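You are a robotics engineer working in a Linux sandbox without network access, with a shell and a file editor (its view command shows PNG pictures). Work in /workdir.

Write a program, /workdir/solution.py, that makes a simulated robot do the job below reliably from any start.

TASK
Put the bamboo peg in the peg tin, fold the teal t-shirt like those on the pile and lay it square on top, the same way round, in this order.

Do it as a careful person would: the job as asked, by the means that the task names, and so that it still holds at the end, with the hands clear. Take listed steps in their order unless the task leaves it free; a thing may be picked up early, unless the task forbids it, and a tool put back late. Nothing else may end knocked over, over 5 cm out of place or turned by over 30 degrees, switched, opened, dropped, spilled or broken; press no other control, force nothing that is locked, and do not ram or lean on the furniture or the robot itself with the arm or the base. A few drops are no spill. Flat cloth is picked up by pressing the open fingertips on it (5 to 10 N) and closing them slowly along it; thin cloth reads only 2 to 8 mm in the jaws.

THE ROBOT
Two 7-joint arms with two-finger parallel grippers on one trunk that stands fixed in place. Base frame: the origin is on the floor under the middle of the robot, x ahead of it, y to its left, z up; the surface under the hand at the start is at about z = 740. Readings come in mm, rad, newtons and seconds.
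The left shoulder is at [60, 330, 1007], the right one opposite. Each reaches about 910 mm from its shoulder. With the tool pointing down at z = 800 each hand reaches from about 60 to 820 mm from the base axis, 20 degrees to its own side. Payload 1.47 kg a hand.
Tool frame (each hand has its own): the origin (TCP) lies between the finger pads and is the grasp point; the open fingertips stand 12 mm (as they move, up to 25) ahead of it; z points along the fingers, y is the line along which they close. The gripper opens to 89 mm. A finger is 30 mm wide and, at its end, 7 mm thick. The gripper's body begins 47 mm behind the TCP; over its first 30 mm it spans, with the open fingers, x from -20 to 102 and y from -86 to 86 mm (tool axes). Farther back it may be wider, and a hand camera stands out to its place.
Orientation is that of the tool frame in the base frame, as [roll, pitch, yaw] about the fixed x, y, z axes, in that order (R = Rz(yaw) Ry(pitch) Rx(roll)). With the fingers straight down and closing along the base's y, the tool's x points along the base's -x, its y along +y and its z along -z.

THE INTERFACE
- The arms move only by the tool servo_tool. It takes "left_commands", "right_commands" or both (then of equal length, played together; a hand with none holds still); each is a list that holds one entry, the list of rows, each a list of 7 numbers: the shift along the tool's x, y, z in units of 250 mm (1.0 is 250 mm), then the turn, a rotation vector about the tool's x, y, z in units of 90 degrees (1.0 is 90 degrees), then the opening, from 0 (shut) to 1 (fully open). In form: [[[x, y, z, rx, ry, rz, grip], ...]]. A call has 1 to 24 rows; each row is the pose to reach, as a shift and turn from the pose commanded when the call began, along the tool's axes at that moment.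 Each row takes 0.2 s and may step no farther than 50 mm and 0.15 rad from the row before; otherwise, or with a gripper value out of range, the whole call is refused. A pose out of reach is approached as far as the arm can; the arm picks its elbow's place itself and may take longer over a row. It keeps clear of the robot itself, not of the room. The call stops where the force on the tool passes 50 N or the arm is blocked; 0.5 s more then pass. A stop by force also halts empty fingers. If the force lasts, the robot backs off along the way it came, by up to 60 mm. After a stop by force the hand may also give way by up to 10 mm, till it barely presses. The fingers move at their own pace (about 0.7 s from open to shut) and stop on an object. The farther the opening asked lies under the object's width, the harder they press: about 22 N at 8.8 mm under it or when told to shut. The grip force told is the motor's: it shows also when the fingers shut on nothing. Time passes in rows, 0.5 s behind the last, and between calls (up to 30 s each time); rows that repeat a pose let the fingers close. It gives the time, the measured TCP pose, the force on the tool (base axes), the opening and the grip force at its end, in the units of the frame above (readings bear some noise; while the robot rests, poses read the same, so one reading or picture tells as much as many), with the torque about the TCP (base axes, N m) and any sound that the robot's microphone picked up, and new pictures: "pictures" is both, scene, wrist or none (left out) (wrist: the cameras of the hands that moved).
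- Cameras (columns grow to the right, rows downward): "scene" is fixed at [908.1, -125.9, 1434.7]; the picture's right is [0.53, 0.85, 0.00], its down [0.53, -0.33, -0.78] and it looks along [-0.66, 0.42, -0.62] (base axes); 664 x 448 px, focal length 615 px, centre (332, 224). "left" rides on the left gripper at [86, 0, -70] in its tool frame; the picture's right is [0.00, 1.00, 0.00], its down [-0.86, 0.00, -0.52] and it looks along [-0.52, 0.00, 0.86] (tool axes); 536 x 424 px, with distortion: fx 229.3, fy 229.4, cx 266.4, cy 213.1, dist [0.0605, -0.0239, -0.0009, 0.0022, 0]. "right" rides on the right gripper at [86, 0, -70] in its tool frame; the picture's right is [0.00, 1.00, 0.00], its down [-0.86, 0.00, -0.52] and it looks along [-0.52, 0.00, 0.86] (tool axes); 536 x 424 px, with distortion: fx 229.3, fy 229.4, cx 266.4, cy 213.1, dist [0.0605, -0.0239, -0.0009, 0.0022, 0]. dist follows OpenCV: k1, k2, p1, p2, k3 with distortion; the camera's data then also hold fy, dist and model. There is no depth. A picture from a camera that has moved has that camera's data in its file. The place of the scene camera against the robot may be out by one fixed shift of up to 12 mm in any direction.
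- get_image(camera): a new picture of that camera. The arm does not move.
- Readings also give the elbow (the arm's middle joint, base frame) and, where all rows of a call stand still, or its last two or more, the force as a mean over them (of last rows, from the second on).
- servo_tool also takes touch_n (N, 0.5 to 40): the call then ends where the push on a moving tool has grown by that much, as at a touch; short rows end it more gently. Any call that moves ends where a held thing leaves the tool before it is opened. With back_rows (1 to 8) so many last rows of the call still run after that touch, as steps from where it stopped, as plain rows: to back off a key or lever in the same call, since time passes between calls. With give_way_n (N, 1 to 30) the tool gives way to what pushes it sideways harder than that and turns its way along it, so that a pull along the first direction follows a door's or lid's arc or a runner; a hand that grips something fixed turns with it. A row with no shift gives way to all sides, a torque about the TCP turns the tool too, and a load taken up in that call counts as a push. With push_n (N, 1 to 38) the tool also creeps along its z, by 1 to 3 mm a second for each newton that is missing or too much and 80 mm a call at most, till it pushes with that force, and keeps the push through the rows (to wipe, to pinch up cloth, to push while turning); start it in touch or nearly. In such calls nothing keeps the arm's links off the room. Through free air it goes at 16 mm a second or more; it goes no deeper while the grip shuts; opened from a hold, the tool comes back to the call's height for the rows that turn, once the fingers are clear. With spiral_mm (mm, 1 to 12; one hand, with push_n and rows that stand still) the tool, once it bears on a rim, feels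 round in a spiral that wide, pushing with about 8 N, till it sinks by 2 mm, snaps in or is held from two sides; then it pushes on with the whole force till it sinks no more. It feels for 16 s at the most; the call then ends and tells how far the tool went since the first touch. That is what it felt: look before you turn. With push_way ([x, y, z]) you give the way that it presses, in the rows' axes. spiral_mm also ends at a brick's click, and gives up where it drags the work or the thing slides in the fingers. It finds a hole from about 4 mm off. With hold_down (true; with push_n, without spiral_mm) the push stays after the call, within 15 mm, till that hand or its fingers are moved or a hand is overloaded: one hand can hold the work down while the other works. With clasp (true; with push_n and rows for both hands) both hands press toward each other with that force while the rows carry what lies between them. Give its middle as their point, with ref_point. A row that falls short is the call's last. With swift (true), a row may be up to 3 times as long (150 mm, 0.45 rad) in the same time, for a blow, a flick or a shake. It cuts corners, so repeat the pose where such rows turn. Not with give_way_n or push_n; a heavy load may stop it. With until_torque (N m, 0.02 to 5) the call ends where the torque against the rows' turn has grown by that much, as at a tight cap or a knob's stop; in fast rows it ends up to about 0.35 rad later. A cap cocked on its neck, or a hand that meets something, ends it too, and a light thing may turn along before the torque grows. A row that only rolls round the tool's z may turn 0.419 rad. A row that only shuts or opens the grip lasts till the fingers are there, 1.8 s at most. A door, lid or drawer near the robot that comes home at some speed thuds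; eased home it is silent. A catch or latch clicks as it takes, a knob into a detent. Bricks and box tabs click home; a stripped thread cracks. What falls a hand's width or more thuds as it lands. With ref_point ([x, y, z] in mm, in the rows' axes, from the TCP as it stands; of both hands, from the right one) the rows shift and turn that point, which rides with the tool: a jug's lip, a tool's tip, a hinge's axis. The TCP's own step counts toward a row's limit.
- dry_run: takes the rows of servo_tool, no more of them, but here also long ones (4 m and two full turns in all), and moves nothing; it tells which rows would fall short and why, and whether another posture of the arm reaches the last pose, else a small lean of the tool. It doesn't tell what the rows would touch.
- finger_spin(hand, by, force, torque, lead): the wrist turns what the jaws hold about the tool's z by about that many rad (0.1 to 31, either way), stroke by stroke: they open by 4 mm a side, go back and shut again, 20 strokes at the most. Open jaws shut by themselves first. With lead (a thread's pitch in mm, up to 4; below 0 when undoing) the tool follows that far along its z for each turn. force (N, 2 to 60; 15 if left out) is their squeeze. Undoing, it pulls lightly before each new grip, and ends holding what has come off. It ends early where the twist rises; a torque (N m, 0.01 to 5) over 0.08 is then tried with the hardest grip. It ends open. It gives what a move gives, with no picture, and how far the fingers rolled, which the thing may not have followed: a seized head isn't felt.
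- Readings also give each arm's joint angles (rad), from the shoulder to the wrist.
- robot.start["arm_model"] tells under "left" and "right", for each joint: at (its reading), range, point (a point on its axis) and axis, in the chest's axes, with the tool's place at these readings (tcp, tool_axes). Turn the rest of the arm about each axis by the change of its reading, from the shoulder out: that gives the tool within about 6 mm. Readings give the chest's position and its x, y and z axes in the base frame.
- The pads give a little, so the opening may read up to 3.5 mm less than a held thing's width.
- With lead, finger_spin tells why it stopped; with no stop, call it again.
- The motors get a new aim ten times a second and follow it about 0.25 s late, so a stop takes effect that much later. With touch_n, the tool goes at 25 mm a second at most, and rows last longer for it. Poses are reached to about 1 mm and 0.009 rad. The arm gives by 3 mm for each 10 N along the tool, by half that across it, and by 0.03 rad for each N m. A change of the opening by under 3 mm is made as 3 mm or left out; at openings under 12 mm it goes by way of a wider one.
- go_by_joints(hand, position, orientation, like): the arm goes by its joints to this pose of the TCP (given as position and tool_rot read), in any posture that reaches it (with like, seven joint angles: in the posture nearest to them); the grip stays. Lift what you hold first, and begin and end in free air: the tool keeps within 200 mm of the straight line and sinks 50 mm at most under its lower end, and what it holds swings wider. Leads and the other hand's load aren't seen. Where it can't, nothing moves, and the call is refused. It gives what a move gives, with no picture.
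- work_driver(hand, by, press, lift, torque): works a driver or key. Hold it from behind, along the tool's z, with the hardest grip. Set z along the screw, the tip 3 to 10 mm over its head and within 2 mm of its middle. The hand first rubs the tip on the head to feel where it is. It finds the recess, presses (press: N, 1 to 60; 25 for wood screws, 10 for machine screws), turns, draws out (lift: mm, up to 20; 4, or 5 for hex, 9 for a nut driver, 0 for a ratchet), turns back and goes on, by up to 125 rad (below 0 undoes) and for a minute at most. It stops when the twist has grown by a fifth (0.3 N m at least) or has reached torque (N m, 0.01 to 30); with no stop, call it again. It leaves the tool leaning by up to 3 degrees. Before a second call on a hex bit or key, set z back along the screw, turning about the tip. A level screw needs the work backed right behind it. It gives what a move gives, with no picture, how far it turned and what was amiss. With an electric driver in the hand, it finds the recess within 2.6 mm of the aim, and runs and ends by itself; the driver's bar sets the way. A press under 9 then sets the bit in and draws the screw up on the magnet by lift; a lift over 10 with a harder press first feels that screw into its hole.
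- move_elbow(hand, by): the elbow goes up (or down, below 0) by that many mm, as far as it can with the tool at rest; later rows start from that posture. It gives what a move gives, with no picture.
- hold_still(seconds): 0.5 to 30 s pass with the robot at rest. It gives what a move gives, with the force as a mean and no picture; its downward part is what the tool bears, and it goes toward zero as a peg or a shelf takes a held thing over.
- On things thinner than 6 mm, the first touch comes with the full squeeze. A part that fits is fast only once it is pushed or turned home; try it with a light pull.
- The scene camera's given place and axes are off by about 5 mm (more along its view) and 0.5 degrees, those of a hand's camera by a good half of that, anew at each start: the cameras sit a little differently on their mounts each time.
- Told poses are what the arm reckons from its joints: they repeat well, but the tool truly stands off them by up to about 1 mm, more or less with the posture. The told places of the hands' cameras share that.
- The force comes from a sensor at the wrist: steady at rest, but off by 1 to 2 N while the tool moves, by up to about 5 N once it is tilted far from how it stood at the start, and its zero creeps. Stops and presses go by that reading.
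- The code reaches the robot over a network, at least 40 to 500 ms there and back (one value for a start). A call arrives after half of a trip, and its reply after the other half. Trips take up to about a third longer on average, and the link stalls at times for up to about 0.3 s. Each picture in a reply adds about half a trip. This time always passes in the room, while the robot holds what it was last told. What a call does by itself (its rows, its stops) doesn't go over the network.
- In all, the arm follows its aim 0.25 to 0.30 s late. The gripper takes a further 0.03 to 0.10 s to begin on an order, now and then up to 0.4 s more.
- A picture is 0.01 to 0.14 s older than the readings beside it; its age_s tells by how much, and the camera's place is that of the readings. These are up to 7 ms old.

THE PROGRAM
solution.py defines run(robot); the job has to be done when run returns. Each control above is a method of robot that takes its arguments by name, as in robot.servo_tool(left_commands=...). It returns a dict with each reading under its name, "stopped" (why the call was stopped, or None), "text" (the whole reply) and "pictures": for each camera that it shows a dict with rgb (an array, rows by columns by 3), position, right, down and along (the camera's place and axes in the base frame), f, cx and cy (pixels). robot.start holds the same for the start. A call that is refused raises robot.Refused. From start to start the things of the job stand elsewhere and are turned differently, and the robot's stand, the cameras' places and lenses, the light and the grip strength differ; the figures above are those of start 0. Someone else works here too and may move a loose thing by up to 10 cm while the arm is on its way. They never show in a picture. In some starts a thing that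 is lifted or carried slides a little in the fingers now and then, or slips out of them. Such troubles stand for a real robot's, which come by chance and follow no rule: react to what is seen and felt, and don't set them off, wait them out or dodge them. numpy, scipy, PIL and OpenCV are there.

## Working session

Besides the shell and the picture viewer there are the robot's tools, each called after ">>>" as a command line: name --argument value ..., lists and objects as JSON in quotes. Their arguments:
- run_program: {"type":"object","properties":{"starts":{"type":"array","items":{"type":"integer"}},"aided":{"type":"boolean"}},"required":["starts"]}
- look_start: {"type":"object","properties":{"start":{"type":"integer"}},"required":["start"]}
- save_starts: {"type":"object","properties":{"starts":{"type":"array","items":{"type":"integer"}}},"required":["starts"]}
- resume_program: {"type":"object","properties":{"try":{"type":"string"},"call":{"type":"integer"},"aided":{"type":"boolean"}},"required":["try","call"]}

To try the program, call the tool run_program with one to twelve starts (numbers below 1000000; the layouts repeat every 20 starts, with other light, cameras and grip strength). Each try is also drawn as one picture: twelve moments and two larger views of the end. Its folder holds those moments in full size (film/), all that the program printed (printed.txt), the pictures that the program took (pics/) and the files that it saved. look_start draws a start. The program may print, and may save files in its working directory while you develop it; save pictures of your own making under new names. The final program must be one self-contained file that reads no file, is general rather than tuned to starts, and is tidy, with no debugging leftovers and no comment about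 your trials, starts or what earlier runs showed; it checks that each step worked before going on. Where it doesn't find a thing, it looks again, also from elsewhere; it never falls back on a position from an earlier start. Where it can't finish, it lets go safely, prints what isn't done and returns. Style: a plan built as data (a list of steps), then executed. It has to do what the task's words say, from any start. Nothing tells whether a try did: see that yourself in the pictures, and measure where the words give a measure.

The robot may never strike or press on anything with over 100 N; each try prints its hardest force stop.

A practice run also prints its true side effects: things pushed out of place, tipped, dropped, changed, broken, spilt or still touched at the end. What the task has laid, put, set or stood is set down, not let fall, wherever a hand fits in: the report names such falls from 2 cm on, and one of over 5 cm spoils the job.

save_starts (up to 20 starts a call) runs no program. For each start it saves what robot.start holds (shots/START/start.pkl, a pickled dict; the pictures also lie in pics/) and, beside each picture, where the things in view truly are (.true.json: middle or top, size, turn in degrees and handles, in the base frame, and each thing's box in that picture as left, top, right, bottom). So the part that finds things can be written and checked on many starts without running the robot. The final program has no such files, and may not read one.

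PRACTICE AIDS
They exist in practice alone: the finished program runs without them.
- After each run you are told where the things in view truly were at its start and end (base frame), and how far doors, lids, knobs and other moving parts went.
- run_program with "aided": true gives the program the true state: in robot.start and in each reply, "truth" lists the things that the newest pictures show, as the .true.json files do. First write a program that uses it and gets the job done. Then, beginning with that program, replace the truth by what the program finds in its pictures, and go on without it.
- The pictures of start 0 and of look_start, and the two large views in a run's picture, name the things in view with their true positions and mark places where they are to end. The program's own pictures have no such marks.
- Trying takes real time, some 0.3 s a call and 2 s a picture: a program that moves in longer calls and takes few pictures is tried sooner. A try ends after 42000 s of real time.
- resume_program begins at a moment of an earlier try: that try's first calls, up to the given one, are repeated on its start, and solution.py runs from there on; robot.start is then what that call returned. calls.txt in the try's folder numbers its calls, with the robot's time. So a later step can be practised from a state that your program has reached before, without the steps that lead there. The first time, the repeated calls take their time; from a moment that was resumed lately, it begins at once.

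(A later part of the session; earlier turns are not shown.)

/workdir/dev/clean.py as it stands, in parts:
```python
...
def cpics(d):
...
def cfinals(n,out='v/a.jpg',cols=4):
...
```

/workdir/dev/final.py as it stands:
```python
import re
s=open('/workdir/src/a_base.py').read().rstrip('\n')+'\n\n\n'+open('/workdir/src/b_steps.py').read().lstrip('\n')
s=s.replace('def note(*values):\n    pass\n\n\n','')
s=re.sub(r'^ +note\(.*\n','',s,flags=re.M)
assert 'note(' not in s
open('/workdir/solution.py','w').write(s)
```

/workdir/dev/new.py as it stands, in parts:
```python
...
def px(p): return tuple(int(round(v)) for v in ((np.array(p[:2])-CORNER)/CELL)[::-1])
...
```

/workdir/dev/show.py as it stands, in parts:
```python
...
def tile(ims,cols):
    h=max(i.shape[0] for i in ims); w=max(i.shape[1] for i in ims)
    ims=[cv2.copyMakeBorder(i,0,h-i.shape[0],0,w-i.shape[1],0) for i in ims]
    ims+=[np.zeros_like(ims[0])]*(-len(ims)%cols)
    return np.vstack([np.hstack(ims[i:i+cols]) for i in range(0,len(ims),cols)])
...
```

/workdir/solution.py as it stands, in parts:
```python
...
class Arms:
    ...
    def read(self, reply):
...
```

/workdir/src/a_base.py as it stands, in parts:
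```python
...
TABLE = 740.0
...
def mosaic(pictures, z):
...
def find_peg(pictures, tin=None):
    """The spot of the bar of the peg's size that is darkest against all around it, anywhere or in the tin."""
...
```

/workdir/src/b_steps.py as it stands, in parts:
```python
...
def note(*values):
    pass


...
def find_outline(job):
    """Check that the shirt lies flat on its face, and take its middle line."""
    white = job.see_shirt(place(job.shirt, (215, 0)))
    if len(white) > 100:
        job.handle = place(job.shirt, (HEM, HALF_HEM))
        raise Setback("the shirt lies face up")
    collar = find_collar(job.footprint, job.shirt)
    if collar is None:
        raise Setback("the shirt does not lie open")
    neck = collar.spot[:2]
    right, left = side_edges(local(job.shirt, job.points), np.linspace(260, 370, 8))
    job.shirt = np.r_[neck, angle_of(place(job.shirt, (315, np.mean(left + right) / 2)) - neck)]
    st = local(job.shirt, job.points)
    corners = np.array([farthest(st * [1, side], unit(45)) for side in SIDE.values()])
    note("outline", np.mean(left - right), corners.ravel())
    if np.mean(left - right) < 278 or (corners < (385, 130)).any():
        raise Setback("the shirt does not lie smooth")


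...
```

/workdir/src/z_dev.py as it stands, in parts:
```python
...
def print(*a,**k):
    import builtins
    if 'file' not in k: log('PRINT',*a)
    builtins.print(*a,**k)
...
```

```bash
cd /workdir && sed -i 's/(corners < (385, 130))/(corners < (385, 122))/' src/b_steps.py && python3 dev/final.py && python3 -c "import ast;ast.parse(open('solution.py').read())" && grep -n "385, 122" solution.py && grep -c "note(" solution.py; cp solution.py src/sol021.py; timeout 500 python3 dev/fake2.py 3 2>&1 | tail -5; cmp solution.py src/sol021.py
```

```text
932:    if np.mean(left - right) < 278 or (corners < (385, 122)).any():
0
   spot [370.  50.   0.] tin 50.0 board 104.0
   spot [235.  12.   0.] tin 71.0 board 141.0
   close call 42 [134, 4, 15, 15] [244.  80. 854.] [244. -56. 854.]
   close call 43 [133, 0, 15, 15] [ 510.  162. 1214.] [ 510. -138. 1214.]
   time 203 calls 90
```

>>> run_program --starts '[900,901,902,903,904,905,906,907,909,910,915,916]'

```text
start 900: the program ran to its end; ended at 253 s after 129 calls; force stops 0; side effects: none; picture: runs/021_start900/film.png
truly, at the start (base frame, mm): bamboo peg middle [325.0, 359.0, 748.0], turned 177.0 degrees; peg tin top [519.0, 447.0, 744.0], turned -115.0 degrees; teal t-shirt middle [403.0, 114.0, 772.0], its own corners (two of the hem, then the upper outer ends) [[324.0, 110.0, 741.0], [396.0, 118.0, 741.0], [452.0, 16.0, 741.0], [348.0, 191.0, 741.0]], the middle of its top edge [487.0, 92.0, 745.0], 21% lying open; peg tin middle [519.0, 447.0, 760.0], turned -115.0 degrees
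truly, at the end (base frame, mm): bamboo peg middle [522.0, 443.0, 752.0], turned -115.0 degrees; peg tin top [519.0, 447.0, 744.0], turned -115.0 degrees; teal t-shirt middle [386.0, -372.0, 804.0], its own corners (two of the hem, then the upper outer ends) [[472.0, -404.0, 800.0], [433.0, -439.0, 798.0], [413.0, -374.0, 815.0], [443.0, -321.0, 794.0]], the middle of its top edge [490.0, -415.0, 792.0], 29% lying open; folded teal t-shirt middle [388.0, -375.0, 780.0], turned -113.0 degrees

start 901: the program ran to its end; ended at 339 s after 163 calls; force stops 0; side effects: none; picture: runs/021_start901/film.png
truly, at the start (base frame, mm): bamboo peg middle [354.0, 323.0, 748.0], turned -78.0 degrees; peg tin top [517.0, 337.0, 744.0], turned -103.0 degrees; teal t-shirt middle [403.0, 14.0, 772.0], its own corners (two of the hem, then the upper outer ends) [[324.0, 10.0, 741.0], [396.0, 18.0, 741.0], [452.0, -84.0, 741.0], [348.0, 91.0, 741.0]], the middle of its top edge [487.0, -8.0, 745.0], 21% lying open; peg tin middle [517.0, 337.0, 760.0], turned -103.0 degrees
truly, at the end (base frame, mm): bamboo peg middle [517.0, 341.0, 752.0], turned 77.0 degrees; peg tin top [517.0, 337.0, 744.0], turned -103.0 degrees; teal t-shirt middle [391.0, -450.0, 804.0], its own corners (two of the hem, then the upper outer ends) [[438.0, -428.0, 793.0], [467.0, -468.0, 796.0], [411.0, -481.0, 806.0], [440.0, -420.0, 808.0]], the middle of its top edge [500.0, -465.0, 775.0], 27% lying open; peg tin middle [517.0, 337.0, 760.0], turned -103.0 degrees
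Could not find its shoulders: the collar has not come into view

start 902: the program ran to its end; ended at 312 s after 128 calls; force stops 0; side effects: none; picture: runs/021_start902/film.png
truly, at the start (base frame, mm): bamboo peg middle [328.0, 426.0, 748.0], turned -56.0 degrees; peg tin top [445.0, 389.0, 744.0], turned -88.0 degrees; teal t-shirt middle [403.0, 114.0, 772.0], its own corners (two of the hem, then the upper outer ends) [[324.0, 110.0, 741.0], [396.0, 118.0, 741.0], [452.0, 16.0, 741.0], [348.0, 191.0, 741.0]], the middle of its top edge [487.0, 92.0, 745.0], 21% lying open; peg tin middle [445.0, 389.0, 760.0], turned -88.0 degrees
truly, at the end (base frame, mm): bamboo peg middle [447.0, 390.0, 752.0], turned 93.0 degrees; peg tin top [445.0, 389.0, 744.0], turned -88.0 degrees; teal t-shirt middle [374.0, -336.0, 805.0], its own corners (two of the hem, then the upper outer ends) [[448.0, -284.0, 798.0], [457.0, -331.0, 796.0], [387.0, -328.0, 809.0], [384.0, -290.0, 801.0]], the middle of its top edge [480.0, -300.0, 792.0], 27% lying open; folded teal t-shirt middle [385.0, -335.0, 780.0], turned -66.0 degrees; peg tin middle [445.0, 389.0, 760.0], turned -88.0 degrees

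start 903: the program ran to its end; ended at 299 s after 127 calls; force stops 0; side effects: none; picture: runs/021_start903/film.png
truly, at the start (base frame, mm): bamboo peg middle [338.0, 303.0, 748.0], turned 50.0 degrees; peg tin top [501.0, 314.0, 744.0], turned -91.0 degrees; teal t-shirt middle [403.0, 14.0, 772.0], its own corners (two of the hem, then the upper outer ends) [[324.0, 10.0, 741.0], [396.0, 18.0, 741.0], [452.0, -84.0, 741.0], [348.0, 91.0, 741.0]], the middle of its top edge [487.0, -8.0, 745.0], 21% lying open; peg tin middle [501.0, 314.0, 760.0], turned -91.0 degrees
truly, at the end (base frame, mm): bamboo peg middle [503.0, 313.0, 752.0], turned -91.0 degrees; peg tin top [501.0, 314.0, 744.0], turned -91.0 degrees; teal t-shirt middle [426.0, -469.0, 806.0], its own corners (two of the hem, then the upper outer ends) [[504.0, -481.0, 792.0], [467.0, -520.0, 792.0], [467.0, -479.0, 819.0], [449.0, -438.0, 803.0]], the middle of its top edge [516.0, -515.0, 792.0], 27% lying open; peg tin middle [501.0, 314.0, 760.0], turned -91.0 degrees

start 904: the program ran to its end; ended at 688 s after 322 calls; force stops 0; side effects: ts tin was pushed out of place; picture: runs/021_start904/film.png
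truly, at the start (base frame, mm): bamboo peg middle [325.0, 427.0, 748.0], turned 99.0 degrees; peg tin top [441.0, 375.0, 744.0], turned 62.0 degrees; teal t-shirt middle [403.0, 114.0, 772.0], its own corners (two of the hem, then the upper outer ends) [[324.0, 110.0, 741.0], [396.0, 118.0, 741.0], [452.0, 16.0, 741.0], [348.0, 191.0, 741.0]], the middle of its top edge [487.0, 92.0, 745.0], 21% lying open; folded teal t-shirt middle [426.0, -201.0, 780.0], turned -77.0 degrees; folded teal t-shirt middle [439.0, -200.0, 759.0], turned -80.0 degrees; shirt board middle [433.0, -203.0, 744.0], turned -78.0 degrees; peg tin middle [441.0, 375.0, 760.0], turned 62.0 degrees
truly, at the end (base frame, mm): bamboo peg middle [415.0, 486.0, 752.0], turned -39.0 degrees; peg tin top [416.0, 481.0, 744.0], turned -39.0 degrees; teal t-shirt middle [417.0, -203.0, 805.0], its own corners (two of the hem, then the upper outer ends) [[518.0, -159.0, 796.0], [507.0, -207.0, 803.0], [410.0, -185.0, 817.0], [427.0, -159.0, 801.0]], the middle of its top edge [528.0, -186.0, 800.0], 25% lying open; folded teal t-shirt middle [426.0, -201.0, 780.0], turned -77.0 degrees; folded teal t-shirt middle [439.0, -200.0, 759.0], turned -80.0 degrees
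Could not put the peg in the tin: the peg does not show in the tin
Could not put the peg in the tin: the peg is no longer there
Could not put the peg in the tin: the peg is no longer there
Could not put the peg in the tin: the peg is no longer there
Could not put the peg in the tin: the peg is no longer there
Could not put the peg in the tin: the peg is no longer there
Could not put the peg in the tin: something is in the way of the fingers
Could not put the peg in the tin: something is in the way of the fingers
Could not put the peg in the tin: the peg is not between the fingers

start 905: the program ran to its end; ended at 335 s after 171 calls; force stops 0; side effects: none; picture: runs/021_start905/film.png
truly, at the start (base frame, mm): bamboo peg middle [354.0, 397.0, 748.0], turned -103.0 degrees; peg tin top [525.0, 398.0, 744.0], turned -111.0 degrees; teal t-shirt middle [403.0, 114.0, 772.0], its own corners (two of the hem, then the upper outer ends) [[324.0, 110.0, 741.0], [396.0, 118.0, 741.0], [452.0, 16.0, 741.0], [348.0, 191.0, 741.0]], the middle of its top edge [487.0, 92.0, 745.0], 21% lying open; peg tin middle [525.0, 398.0, 760.0], turned -111.0 degrees
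truly, at the end (base frame, mm): bamboo peg middle [523.0, 396.0, 752.0], turned -112.0 degrees; peg tin top [525.0, 398.0, 744.0], turned -111.0 degrees; teal t-shirt middle [432.0, -382.0, 805.0], its own corners (two of the hem, then the upper outer ends) [[484.0, -320.0, 795.0], [520.0, -357.0, 799.0], [465.0, -420.0, 804.0], [462.0, -402.0, 806.0]], the middle of its top edge [537.0, -335.0, 795.0], 27% lying open; folded teal t-shirt middle [441.0, -375.0, 780.0], turned -62.0 degrees
Could not find its outline: the shirt does not lie smooth

start 906: the program ran to its end; ended at 254 s after 128 calls; force stops 0; side effects: none; picture: runs/021_start906/film.png
truly, at the start (base frame, mm): bamboo peg middle [323.0, 403.0, 748.0], turned -102.0 degrees; peg tin top [452.0, 324.0, 744.0], turned 63.0 degrees; teal t-shirt middle [403.0, 64.0, 772.0], its own corners (two of the hem, then the upper outer ends) [[324.0, 60.0, 741.0], [396.0, 68.0, 741.0], [452.0, -34.0, 741.0], [348.0, 141.0, 741.0]], the middle of its top edge [487.0, 42.0, 745.0], 21% lying open; peg tin middle [452.0, 324.0, 760.0], turned 63.0 degrees; folded teal t-shirt middle [361.0, -297.0, 780.0], turned -71.0 degrees
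truly, at the end (base frame, mm): bamboo peg middle [453.0, 323.0, 752.0], turned -117.0 degrees; peg tin top [452.0, 324.0, 744.0], turned 63.0 degrees; teal t-shirt middle [355.0, -294.0, 804.0], its own corners (two of the hem, then the upper outer ends) [[429.0, -237.0, 802.0], [455.0, -328.0, 795.0], [365.0, -289.0, 804.0], [367.0, -227.0, 802.0]], the middle of its top edge [470.0, -272.0, 792.0], 27% lying open; folded teal t-shirt middle [361.0, -297.0, 780.0], turned -71.0 degrees; peg tin middle [452.0, 324.0, 760.0], turned 63.0 degrees

start 907: the program ran to its end; ended at 268 s after 128 calls; force stops 0; side effects: none; picture: runs/021_start907/film.png
truly, at the start (base frame, mm): bamboo peg middle [349.0, 324.0, 748.0], turned -75.0 degrees; peg tin top [468.0, 387.0, 744.0], turned -120.0 degrees; teal t-shirt middle [403.0, 64.0, 772.0], its own corners (two of the hem, then the upper outer ends) [[324.0, 60.0, 741.0], [396.0, 68.0, 741.0], [452.0, -34.0, 741.0], [348.0, 141.0, 741.0]], the middle of its top edge [487.0, 42.0, 745.0], 21% lying open; peg tin middle [468.0, 387.0, 760.0], turned -120.0 degrees
truly, at the end (base frame, mm): bamboo peg middle [465.0, 385.0, 752.0], turned 60.0 degrees; peg tin top [468.0, 387.0, 744.0], turned -120.0 degrees; teal t-shirt middle [363.0, -366.0, 804.0], its own corners (two of the hem, then the upper outer ends) [[456.0, -299.0, 796.0], [454.0, -353.0, 800.0], [368.0, -334.0, 817.0], [344.0, -329.0, 799.0]], the middle of its top edge [461.0, -312.0, 803.0], 26% lying open; folded teal t-shirt middle [376.0, -360.0, 780.0], turned -63.0 degrees; peg tin middle [468.0, 387.0, 760.0], turned -120.0 degrees

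start 909: the program ran to its end; ended at 270 s after 128 calls; force stops 0; side effects: none; picture: runs/021_start909/film.png
truly, at the start (base frame, mm): bamboo peg middle [344.0, 447.0, 748.0], turned 44.0 degrees; peg tin top [491.0, 437.0, 744.0], turned -128.0 degrees; teal t-shirt middle [403.0, 114.0, 772.0], its own corners (two of the hem, then the upper outer ends) [[324.0, 110.0, 741.0], [396.0, 118.0, 741.0], [452.0, 16.0, 741.0], [348.0, 191.0, 741.0]], the middle of its top edge [487.0, 92.0, 745.0], 21% lying open; peg tin middle [491.0, 437.0, 760.0], turned -128.0 degrees; folded teal t-shirt middle [373.0, -366.0, 780.0], turned -74.0 degrees
truly, at the end (base frame, mm): bamboo peg middle [494.0, 436.0, 752.0], turned 53.0 degrees; peg tin top [491.0, 437.0, 744.0], turned -128.0 degrees; teal t-shirt middle [355.0, -370.0, 805.0], its own corners (two of the hem, then the upper outer ends) [[451.0, -336.0, 796.0], [461.0, -380.0, 798.0], [376.0, -372.0, 817.0], [335.0, -323.0, 800.0]], the middle of its top edge [453.0, -330.0, 803.0], 25% lying open; folded teal t-shirt middle [373.0, -366.0, 780.0], turned -74.0 degrees

start 910: the program ran to its end; ended at 284 s after 124 calls; force stops 0; side effects: none; picture: runs/021_start910/film.png
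truly, at the start (base frame, mm): bamboo peg middle [334.0, 447.0, 748.0], turned -49.0 degrees; peg tin top [446.0, 391.0, 744.0], turned 83.0 degrees; teal t-shirt middle [403.0, 114.0, 772.0], its own corners (two of the hem, then the upper outer ends) [[324.0, 110.0, 741.0], [396.0, 118.0, 741.0], [452.0, 16.0, 741.0], [348.0, 191.0, 741.0]], the middle of its top edge [487.0, 92.0, 745.0], 21% lying open; peg tin middle [446.0, 391.0, 760.0], turned 83.0 degrees
truly, at the end (base frame, mm): bamboo peg middle [446.0, 386.0, 752.0], turned 82.0 degrees; peg tin top [446.0, 391.0, 744.0], turned 83.0 degrees; teal t-shirt middle [352.0, -391.0, 805.0], its own corners (two of the hem, then the upper outer ends) [[452.0, -353.0, 796.0], [447.0, -405.0, 798.0], [355.0, -393.0, 804.0], [329.0, -350.0, 806.0]], the middle of its top edge [463.0, -374.0, 797.0], 25% lying open; peg tin middle [446.0, 391.0, 760.0], turned 83.0 degrees

start 915: the program ran to its end; ended at 259 s after 127 calls; force stops 0; side effects: none; picture: runs/021_start915/film.png
truly, at the start (base frame, mm): bamboo peg middle [331.0, 273.0, 748.0], turned 177.0 degrees; peg tin top [518.0, 280.0, 744.0], turned -94.0 degrees; teal t-shirt middle [403.0, 14.0, 772.0], its own corners (two of the hem, then the upper outer ends) [[324.0, 10.0, 741.0], [396.0, 18.0, 741.0], [452.0, -84.0, 741.0], [348.0, 91.0, 741.0]], the middle of its top edge [487.0, -8.0, 745.0], 21% lying open; peg tin middle [518.0, 280.0, 760.0], turned -94.0 degrees
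truly, at the end (base frame, mm): bamboo peg middle [517.0, 282.0, 752.0], turned 86.0 degrees; peg tin top [518.0, 280.0, 744.0], turned -94.0 degrees; teal t-shirt middle [371.0, -453.0, 804.0], its own corners (two of the hem, then the upper outer ends) [[460.0, -480.0, 799.0], [420.0, -527.0, 792.0], [398.0, -435.0, 816.0], [377.0, -442.0, 796.0]], the middle of its top edge [480.0, -485.0, 787.0], 28% lying open; peg tin middle [518.0, 280.0, 760.0], turned -94.0 degrees

start 916: the program ran to its end; ended at 265 s after 130 calls; force stops 0; side effects: none; picture: runs/021_start916/film.png
truly, at the start (base frame, mm): bamboo peg middle [350.0, 458.0, 748.0], turned 87.0 degrees; peg tin top [490.0, 411.0, 744.0], turned -97.0 degrees; teal t-shirt middle [403.0, 114.0, 772.0], its own corners (two of the hem, then the upper outer ends) [[324.0, 110.0, 741.0], [396.0, 118.0, 741.0], [452.0, 16.0, 741.0], [348.0, 191.0, 741.0]], the middle of its top edge [487.0, 92.0, 745.0], 21% lying open; peg tin middle [490.0, 411.0, 760.0], turned -97.0 degrees
truly, at the end (base frame, mm): bamboo peg middle [494.0, 411.0, 752.0], turned 83.0 degrees; peg tin top [490.0, 411.0, 744.0], turned -97.0 degrees; teal t-shirt middle [390.0, -339.0, 804.0], its own corners (two of the hem, then the upper outer ends) [[483.0, -353.0, 798.0], [453.0, -402.0, 799.0], [411.0, -317.0, 817.0], [407.0, -298.0, 804.0]], the middle of its top edge [498.0, -389.0, 792.0], 27% lying open; folded teal t-shirt middle [405.0, -344.0, 780.0], turned -111.0 degrees
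```

```bash
cd /workdir && cmp solution.py src/sol021.py && cat dev/clean.py && ls runs | grep ^021 && cat runs/021_start904/printed.txt
```

```text
exec(open('/workdir/dev/new.py').read())
import json
def cpics(d):
    out=[];G={}
    for f in sorted(glob.glob(d+'/pics/*.png')):
        n,h=os.path.basename(f)[:-4].split('_')
        if int(n)==0: continue
        p=arr(json.load(open(f[:-4]+'.json'))); p['rgb']=cv2.imread(f)[:,:,::-1].copy()
        if h not in G: G[h]=colour_gains(p)
        p=gained(p,G[h]); p['n']=int(n); p['hand']=h; out.append(p)
    return out
def pairs(P): return [(a,b) for a,b in zip(P,P[1:]) if a['hand']=='left' and b['hand']=='right' and b['n']==a['n']+1]
def pile_views(P): return [p for p in P if p['hand']=='right' and abs(p['position'][2]-1174)<25 and p['position'][1]<-120]
def cfinals(n,out='v/a.jpg',cols=4):
    ims=[]
    for d in runs(n):
        P=cpics(d); V=pile_views(P); pile=find_pile([V[-2]]); p=V[-1]
        rgb=mosaic([p],PILE_TOP+16)[0]; stack=max(blobs(cloth_mask(rgb),25000),key=np.sum); w=print_on(rgb,stack)
        im,f=on_pile(p,pile,808)
        ims.append(lab(im,f"{sn(d)} out{gap(pile,PILE,GRID[stack]).max():.0f} n{len(w)} print{local(pile,w.mean(0)).round()}"))
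    cv2.imwrite(out,tile(ims,cols))
021_start900
021_start901
021_start902
021_start903
021_start904
021_start905
021_start906
021_start907
021_start909
021_start910
021_start915
021_start916
Could not put the peg in the tin: the peg does not show in the tin
Could not put the peg in the tin: the peg is no longer there
Could not put the peg in the tin: the peg is no longer there
Could not put the peg in the tin: the peg is no longer there
Could not put the peg in the tin: the peg is no longer there
Could not put the peg in the tin: the peg is no longer there
Could not put the peg in the tin: something is in the way of the fingers
Could not put the peg in the tin: something is in the way of the fingers
Could not put the peg in the tin: the peg is not between the fingers
```

```bash
cd /workdir && python3 -c "
exec(open('dev/clean.py').read()); cfinals(21)" 2>&1 | tail -5; cat runs/021_start904/calls.txt | sed -n 115,330p | cut -c1-170
```

```text
115 232.9 s get_image
116 238.4 s servo_tool
117 238.5 s get_image
118 244.4 s servo_tool
119 244.5 s get_image
120 248.3 s servo_tool
121 251.6 s servo_tool
122 253.3 s servo_tool
123 254.9 s servo_tool
124 258.4 s servo_tool
125 258.5 s get_image
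126 263.7 s servo_tool
127 263.8 s get_image
128 264.0 s get_image
129 267.9 s servo_tool
130 268.0 s get_image
131 268.2 s get_image
132 273.8 s servo_tool
133 273.9 s get_image
134 280.7 s servo_tool
135 280.8 s get_image
136 286.6 s servo_tool
137 286.8 s get_image
138 292.8 s servo_tool
139 292.9 s get_image
140 298.6 s servo_tool
141 300.2 s servo_tool
142 301.5 s servo_tool
143 306.1 s servo_tool
144 308.0 s servo_tool
145 309.6 s servo_tool
146 313.1 s servo_tool
147 313.2 s get_image
148 318.4 s servo_tool
149 318.5 s get_image
150 318.7 s get_image
151 322.4 s servo_tool
152 322.5 s get_image
153 322.6 s get_image
154 327.5 s servo_tool
155 327.6 s get_image
156 333.4 s servo_tool
157 333.5 s get_image
158 339.3 s servo_tool
159 339.4 s get_image
160 345.5 s servo_tool
161 345.6 s get_image
162 351.1 s servo_tool
163 352.7 s servo_tool
164 353.8 s servo_tool
165 358.4 s servo_tool
166 360.1 s servo_tool
167 361.7 s servo_tool
168 365.3 s servo_tool
169 365.4 s get_image
170 370.7 s servo_tool
171 370.9 s get_image
172 371.0 s get_image
173 374.9 s servo_tool
174 375.0 s get_image
175 375.1 s get_image
176 380.2 s servo_tool
177 380.3 s get_image
178 386.6 s servo_tool
179 386.7 s get_image
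180 392.6 s servo_tool
181 392.8 s get_image
182 398.7 s servo_tool
183 398.8 s get_image
184 404.7 s servo_tool
185 407.3 s servo_tool
186 408.5 s servo_tool
187 409.9 s servo_tool
188 411.6 s servo_tool
189 415.8 s servo_tool
190 419.6 s servo_tool
191 420.9 s servo_tool
192 423.6 s servo_tool
193 427.1 s servo_tool
194 427.1 s get_image
195 432.5 s servo_tool
196 432.6 s get_image
197 432.8 s get_image
198 436.6 s servo_tool
199 436.7 s get_image
200 436.9 s get_image
201 441.8 s servo_tool
202 441.9 s get_image
203 445.7 s servo_tool
204 448.4 s servo_tool
205 449.5 s servo_tool
206 450.5 s servo_tool
207 454.0 s servo_tool
208 454.1 s get_image
209 457.6 s servo_tool
210 457.7 s get_image
211 458.7 s servo_tool
212 461.3 s servo_tool
213 463.2 s servo_tool
214 465.2 s servo_tool
215 465.4 s get_image
216 470.4 s servo_tool
217 471.5 s servo_tool
218 471.6 s get_image
219 471.8 s get_image
220 473.2 s servo_tool
221 473.3 s get_image
222 473.5 s get_image
223 476.7 s servo_tool
224 476.8 s get_image
225 479.0 s servo_tool
226 481.9 s servo_tool
227 485.9 s servo_tool
228 491.3 s servo_tool
229 494.0 s servo_tool
230 498.5 s servo_tool
231 499.3 s servo_tool
232 499.4 s get_image
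233 501.3 s servo_tool
234 501.5 s get_image
235 503.0 s servo_tool
236 503.1 s get_image
237 504.2 s servo_tool
238 504.3 s get_image
239 506.4 s servo_tool
240 506.6 s get_image
241 507.9 s servo_tool
242 508.0 s get_image
243 512.4 s servo_tool
244 518.3 s servo_tool
245 520.2 s servo_tool
246 522.1 s servo_tool
247 526.6 s servo_tool
248 529.3 s go_by_joints
249 529.4 s get_image
250 529.6 s get_image
251 534.4 s servo_tool
252 537.3 s servo_tool
253 540.2 s servo_tool
254 544.5 s servo_tool
255 548.5 s servo_tool
256 550.6 s servo_tool
257 553.5 s servo_tool
258 553.6 s get_image
259 553.8 s get_image
260 557.8 s servo_tool
261 560.8 s servo_tool
262 563.3 s servo_tool
263 566.5 s servo_tool
264 569.4 s servo_tool
265 572.2 s servo_tool
266 575.0 s servo_tool
267 575.1 s get_image
268 576.3 s servo_tool
269 576.4 s get_image
270 577.6 s servo_tool
271 577.7 s get_image
272 578.9 s servo_tool
273 580.9 s servo_tool
274 583.7 s servo_tool
275 583.8 s get_image
276 584.0 s get_image
277 588.9 s servo_tool
278 592.7 s servo_tool
279 595.2 s servo_tool
280 598.5 s servo_tool
281 601.4 s servo_tool
282 604.0 s servo_tool
283 606.9 s servo_tool
284 607.0 s get_image
285 609.1 s servo_tool
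286 611.8 s servo_tool
287 611.9 s get_image
288 612.1 s get_image
289 616.2 s servo_tool
290 619.1 s servo_tool
291 621.9 s servo_tool
292 625.3 s servo_tool
293 627.3 s servo_tool
294 630.6 s servo_tool
295 633.7 s go_by_joints
296 633.8 s get_image
297 634.0 s get_image
298 635.8 s servo_tool
299 636.0 s get_image
300 639.8 s servo_tool
301 642.8 s servo_tool
302 645.6 s servo_tool
303 648.7 s servo_tool
304 652.5 s servo_tool
305 655.8 s servo_tool
306 657.8 s servo_tool
307 661.1 s servo_tool
308 663.4 s go_by_joints
309 664.6 s servo_tool
310 667.6 s servo_tool
311 668.7 s servo_tool
312 669.8 s servo_tool
313 673.2 s servo_tool
314 674.2 s servo_tool
315 675.1 s servo_tool
316 678.1 s servo_tool
317 679.2 s servo_tool
318 681.1 s servo_tool
319 681.2 s get_image
320 683.4 s servo_tool
321 683.5 s get_image
322 688.3 s servo_tool
```

View /workdir/runs/021_start904/film.png

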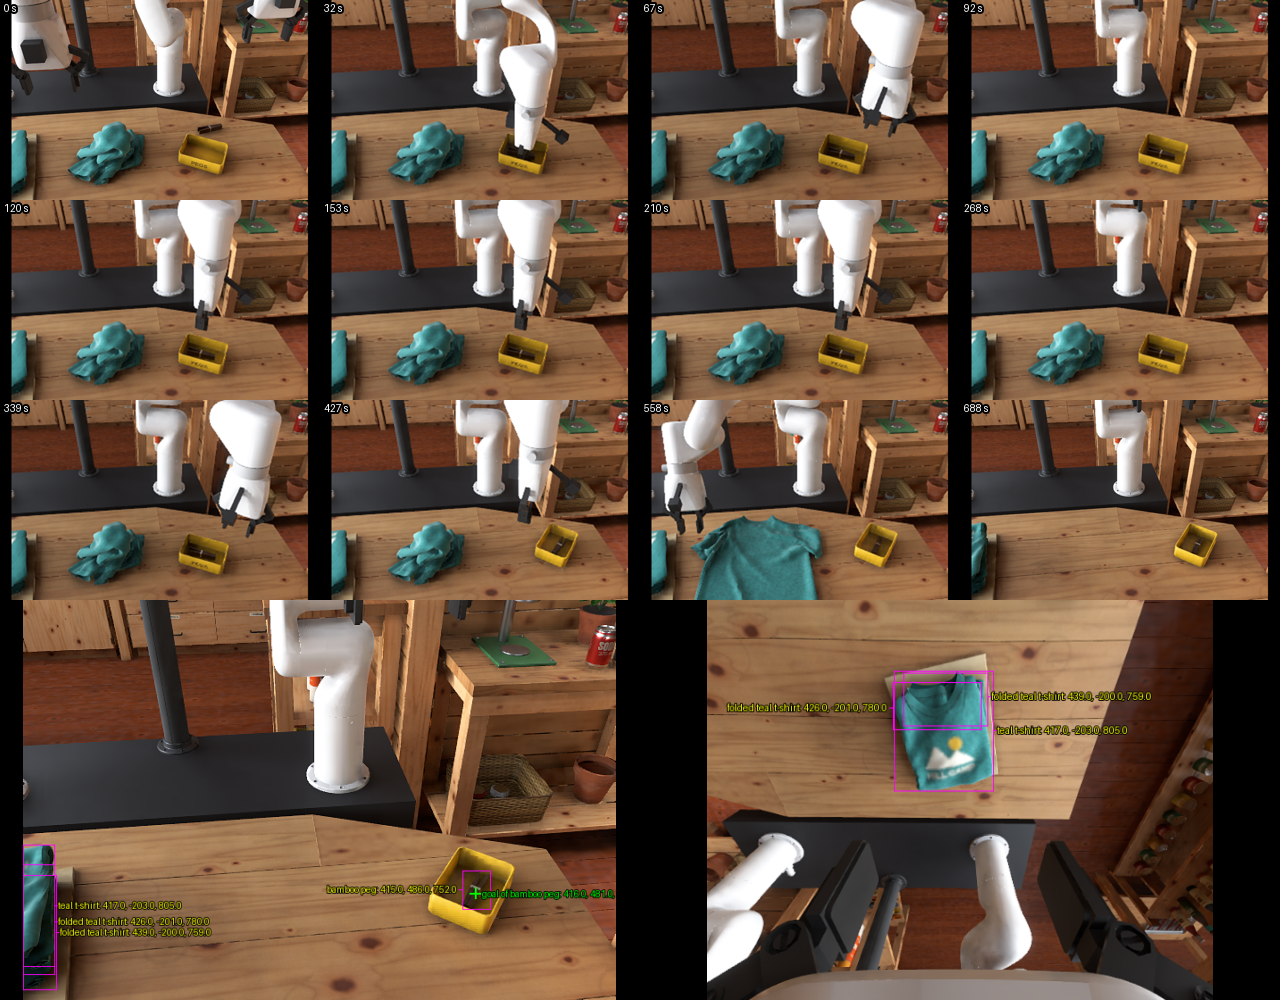

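View /workdir/v/a.jpg

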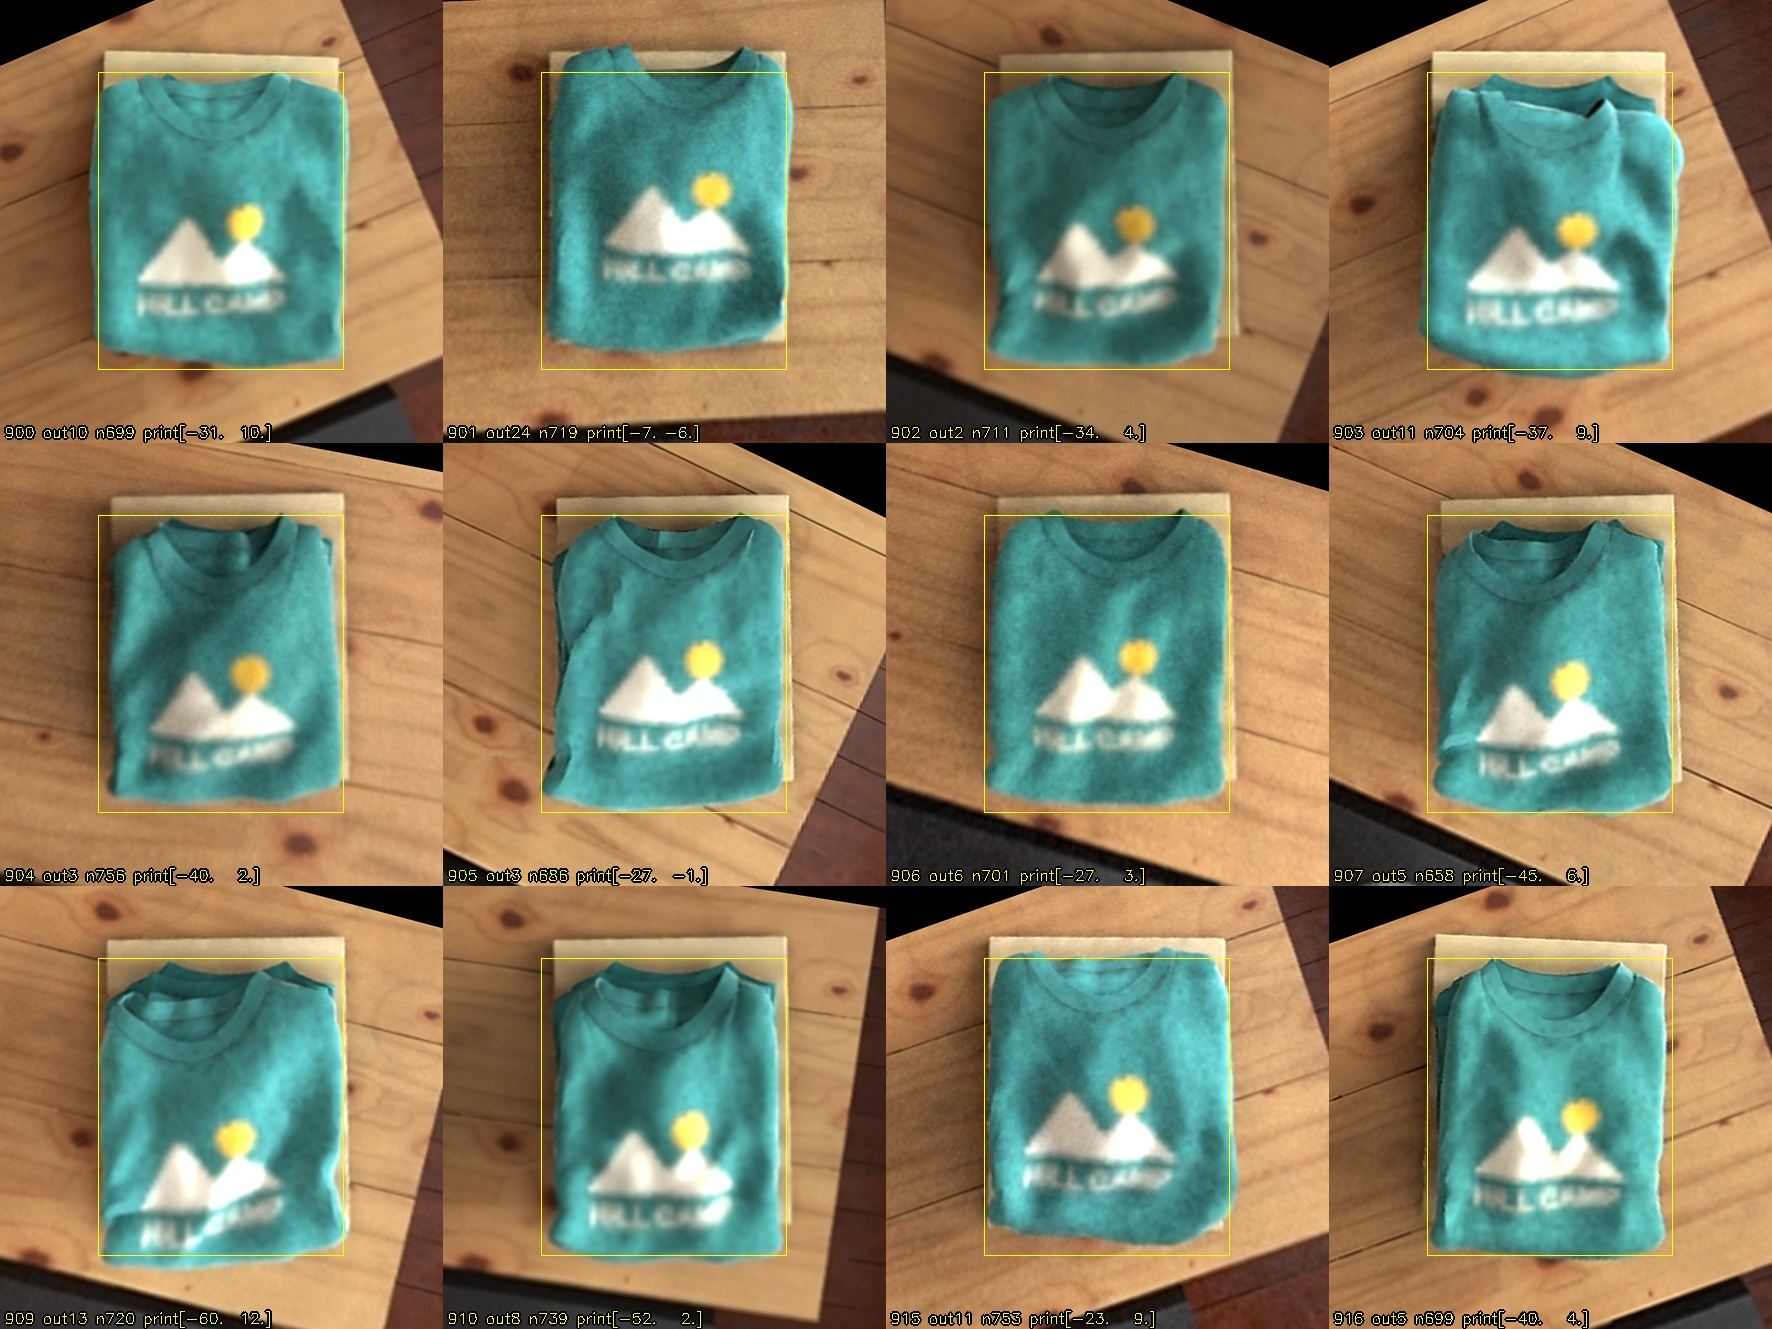

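```bash
cd /workdir && cat dev/new.py | head -80; sed -n 1,45p runs/021_start904/calls.txt | tr '\n' ';'; ls runs/021_start904/pics/*.png | head -30 | xargs -n1 basename | tr '\n' ' '; nproc
```

```text
import sys,time; sys.path.insert(0,'/workdir/dev')
from show import tile,lab,runs,obs,bgr,shirt,ortho,load
import glob,os
exec(open('/workdir/src/a_base.py').read()+open('/workdir/src/b_steps.py').read())
np.set_printoptions(precision=1,suppress=True,linewidth=200)
def arr(p): return {k:(np.asarray(v) if isinstance(v,(list,tuple)) else v) for k,v in p.items()}
def gained(p,g): return {**p,'rgb':(p['rgb']*g).clip(0,255).astype(np.uint8)}
def oldpics(d,tag):
    o=obs(d,tag); s=obs(d,'survey')[0]
    if not o: return None,None
    return o[-1],[gained(o[-1]['pictures'][h],colour_gains(s['pictures'][h])) for h in HANDS if h in o[-1]['pictures']]
def sn(d): return int(d.split('start')[1].split('_')[0])
def files(d,pat): return sorted(glob.glob(f'{d}/obs_*_{pat}.pkl'))
def rgain(d): return {h:colour_gains(load(files(d,'find_things.'+h)[0])['pictures'][h]) for h in HANDS}
def pics(d,step,k=0):
    """k-th pair of pictures taken in a step, and the reply."""
    G=rgain(d); P=[]; o=None
    for h in HANDS:
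        F=files(d,f'{step}.{h}')
        if len(F)>(k if k>=0 else -k-1):
            x=load(F[k]); P.append(gained(x['pictures'][h],G[h])); o=x if o is None or shirt(x) else o
    return o,P
def px(p): return tuple(int(round(v)) for v in ((np.array(p[:2])-CORNER)/CELL)[::-1])
def top(P,o=None,z=745,half=150,x1=740,c=None,scale=1,draw=None):
    im=mosaic(P,z)[0].astype('u1')[:,:,::-1].copy(); t=shirt(o) if o else None
    if draw: draw(im)
    cy=px((0,c if c is not None else t['centre'][1] if t else 30))[0]; lo=max(0,cy-half); n=int((x1-150)/2)
    im=np.ascontiguousarray(im[:n,lo:lo+2*half][::-1,::-1])
    if scale!=1: im=cv2.resize(im,None,fx=scale,fy=scale,interpolation=cv2.INTER_CUBIC)
    if t:
        for k,p in enumerate(t['own_corners']+[t['neck']]):
            u,v=px(p); cv2.putText(im,'HhSsN'[k],(int((2*half-1-(u-lo))*scale)-4,int((n-1-v)*scale)+4),0,0.35,(0,0,255),1)
    return im
def sheet(n,steps,only=None,cols=None,half=150,scale=1,k=0,out='v/a.jpg',by_run=False):
    R=[d for d in runs(n) if not only or sn(d) in only]; ims=[]
    for st,d in ([(st,d) for d in R for st in steps] if by_run else [(st,d) for st in steps for d in R]):
        o,P=pics(d,st,k); ims.append(lab(top(P,o,half=half,scale=scale) if P else np.zeros((40,90,3),'u1'),f'{sn(d)} {st[5:]}'))
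    cv2.imwrite(out,tile(ims,cols or (len(steps) if by_run else len(R))))
def film(d,pat,cams=('scene',),s=0.6,crop=None):
    ims=[]
    for f in files(d,pat):
        o=load(f)
        for c in cams:
            if c in o['pictures']:
                im=bgr(o['pictures'][c]); im=im if crop is None else im[crop[0]:crop[1],crop[2]:crop[3]]
                ims.append(lab(cv2.resize(im,None,fx=s,fy=s,interpolation=cv2.INTER_AREA),f"{sn(d)} {os.path.basename(f)[5:18]}"))
    return ims
def true_pile(o):
    t=max((t for t in o['truth'] if t['name'].startswith('folded')),key=lambda t:t['centre'][2]); return np.array([*t['centre'][:2],t['yaw']+90])
def on_pile(p,pile,z,half=170,k=1.3):
    s,t=np.meshgrid(np.arange(half,-half,-1/k),np.arange(half,-half,-1/k),indexing='ij')
    xy=place(pile,np.dstack([s,t])); u,v=project(p,np.dstack([xy,np.full(s.shape,z)]))
    im=cv2.remap(np.ascontiguousarray(p['rgb'][:,:,::-1]),u.astype('f4'),v.astype('f4'),cv2.INTER_CUBIC)
    f=lambda st:(int((half-st[1])*k),int((half-st[0])*k))
    cv2.rectangle(im,f((114.5,94.5)),f((-114.5,-94.5)),(0,255,255),1)
    return im,f
def finals(n,only=None,out='v/a.jpg',cols=4,step='check_pile',k=0):
    ims=[]
    for d in runs(n):
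        if only and sn(d) not in only: continue
        F=files(d,step+'.right')
        if not F: continue
        o=load(F[k]); p=gained(o['pictures']['right'],rgain(d)['right'])
        pile=true_pile(o); t=shirt(o); im,f=on_pile(p,pile,808)
        for j,c in enumerate(t['own_corners']+[t['neck']]): cv2.putText(im,'HhSsN'[j],tuple(np.add(f(local(pile,c[:2])),(-4,4)).tolist()),0,0.45,(0,0,255),1)
        for c in t['corners']: cv2.circle(im,f(local(pile,c[:2])),3,(255,0,255),-1)
        ims.append(lab(im,f"{sn(d)} h{t['top_z']-791:.0f} c{local(pile,t['centre'][:2]).round()} N{local(pile,t['neck'][:2]).round()}"))
    cv2.imwrite(out,tile(ims,cols))
1 3.6 s go_by_joints;2 7.5 s go_by_joints;3 8.6 s servo_tool;4 8.7 s get_image;5 8.9 s get_image;6 10.2 s servo_tool;7 10.3 s get_image;8 10.5 s get_image;9 11.9 s servo_tool;10 12.0 s get_image;11 12.2 s get_image;12 18.0 s servo_tool;13 18.1 s get_image;14 21.8 s servo_tool;15 24.6 s servo_tool;16 25.7 s servo_tool;17 26.7 s servo_tool;18 28.4 s servo_tool;19 28.5 s get_image;20 29.5 s servo_tool;21 32.5 s servo_tool;22 34.4 s servo_tool;23 35.8 s servo_tool;24 35.9 s get_image;25 41.0 s servo_tool;26 41.0 s get_image;27 41.2 s get_image;28 45.2 s servo_tool;29 46.9 s servo_tool;30 48.3 s servo_tool;31 50.0 s servo_tool;32 53.4 s servo_tool;33 53.5 s get_image;34 58.5 s servo_tool;35 58.5 s get_image;36 58.7 s get_image;37 62.5 s servo_tool;38 62.6 s get_image;39 62.8 s get_image;40 67.5 s servo_tool;41 67.6 s get_image;42 73.3 s servo_tool;43 73.4 s get_image;44 79.0 s servo_tool;45 79.2 s get_image;000_left.png 000_right.png 000_scene.png 005_left.png 006_right.png 008_left.png 009_right.png 011_left.png 012_right.png 015_left.png 022_left.png 028_left.png 031_left.png 032_right.png 040_left.png 043_left.png 044_right.png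 046_left.png 047_right.png 050_left.png 053_left.png 056_left.png 059_left.png 067_left.png 070_left.png 071_right.png 073_left.png 074_right.png 077_left.png 079_left.png 2
```

```bash
cd /workdir && cat > dev/peg904.py <<'E'
exec(open('dev/clean.py').read())
d='runs/021_start904'; P=cpics(d)
tin=np.array([441,375,62.])
ims=[]
for p in P[:26]:
    if p['hand']!='left': continue
    rgb=mosaic([p],TABLE+12)[0].astype('u1')[:,:,::-1]
    u,v=px(tin); im=cv2.resize(rgb[max(v-110,0):v+70,u-90:u+90][::-1,::-1],None,fx=2,fy=2,interpolation=cv2.INTER_CUBIC)
    ims.append(lab(im,f"{p['n']} z{p['position'][2]:.0f}"))
    print(p['n'],p['position'],find_peg([p],tin),find_peg([p]))
cv2.imwrite('v/a.jpg',tile(ims,5))
E
python3 dev/peg904.py
```

```text
5 [ 555.8  331.3 1263.8] None [328.7 430.6  99.3]
8 [ 555.7  331.3 1263.8] None [328.5 430.4  99.1]
11 [ 555.   330.5 1263.4] None [328.4 430.7  99.4]
15 [312.3 516.2 963.7] None [324.4 433.8  98.1]
22 [484.5 457.9 886.6] None None
28 [478.6 453.  993.4] None None
31 [ 554.9  329.  1263.1] [432.6 369.2  61.2] [474.2 450.7 143.8]
40 [478.1 454.1 993.9] None None
43 [ 556.2  331.3 1264.5] [431.8 369.9  59.3] [473.9 450.8 144. ]
46 [ 555.4  331.3 1263. ] [432.6 369.9  60.8] [474.  450.4 143.3]
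50 [542.7 399.  963.7] [433.8 368.7  61.6] [433.8 368.7  61.6]
53 [474.3 445.9 963.9] None [472.6 443.5 141.3]
56 [539.6 390.7 963.4] [433.6 369.8  61.5] [433.6 369.8  61.5]
59 [473.9 446.4 964.3] None None
67 [478.1 454.3 994.4] None None
70 [ 556.3  328.8 1262.2] [432.7 370.2  60.3] [476.2 449.6 142.1]
73 [ 554.6  331.9 1264.4] None [473.6 450.2 143.3]
77 [542.1 400.3 963.5] [433.8 368.2  61.1] [433.8 368.2  61.1]
```

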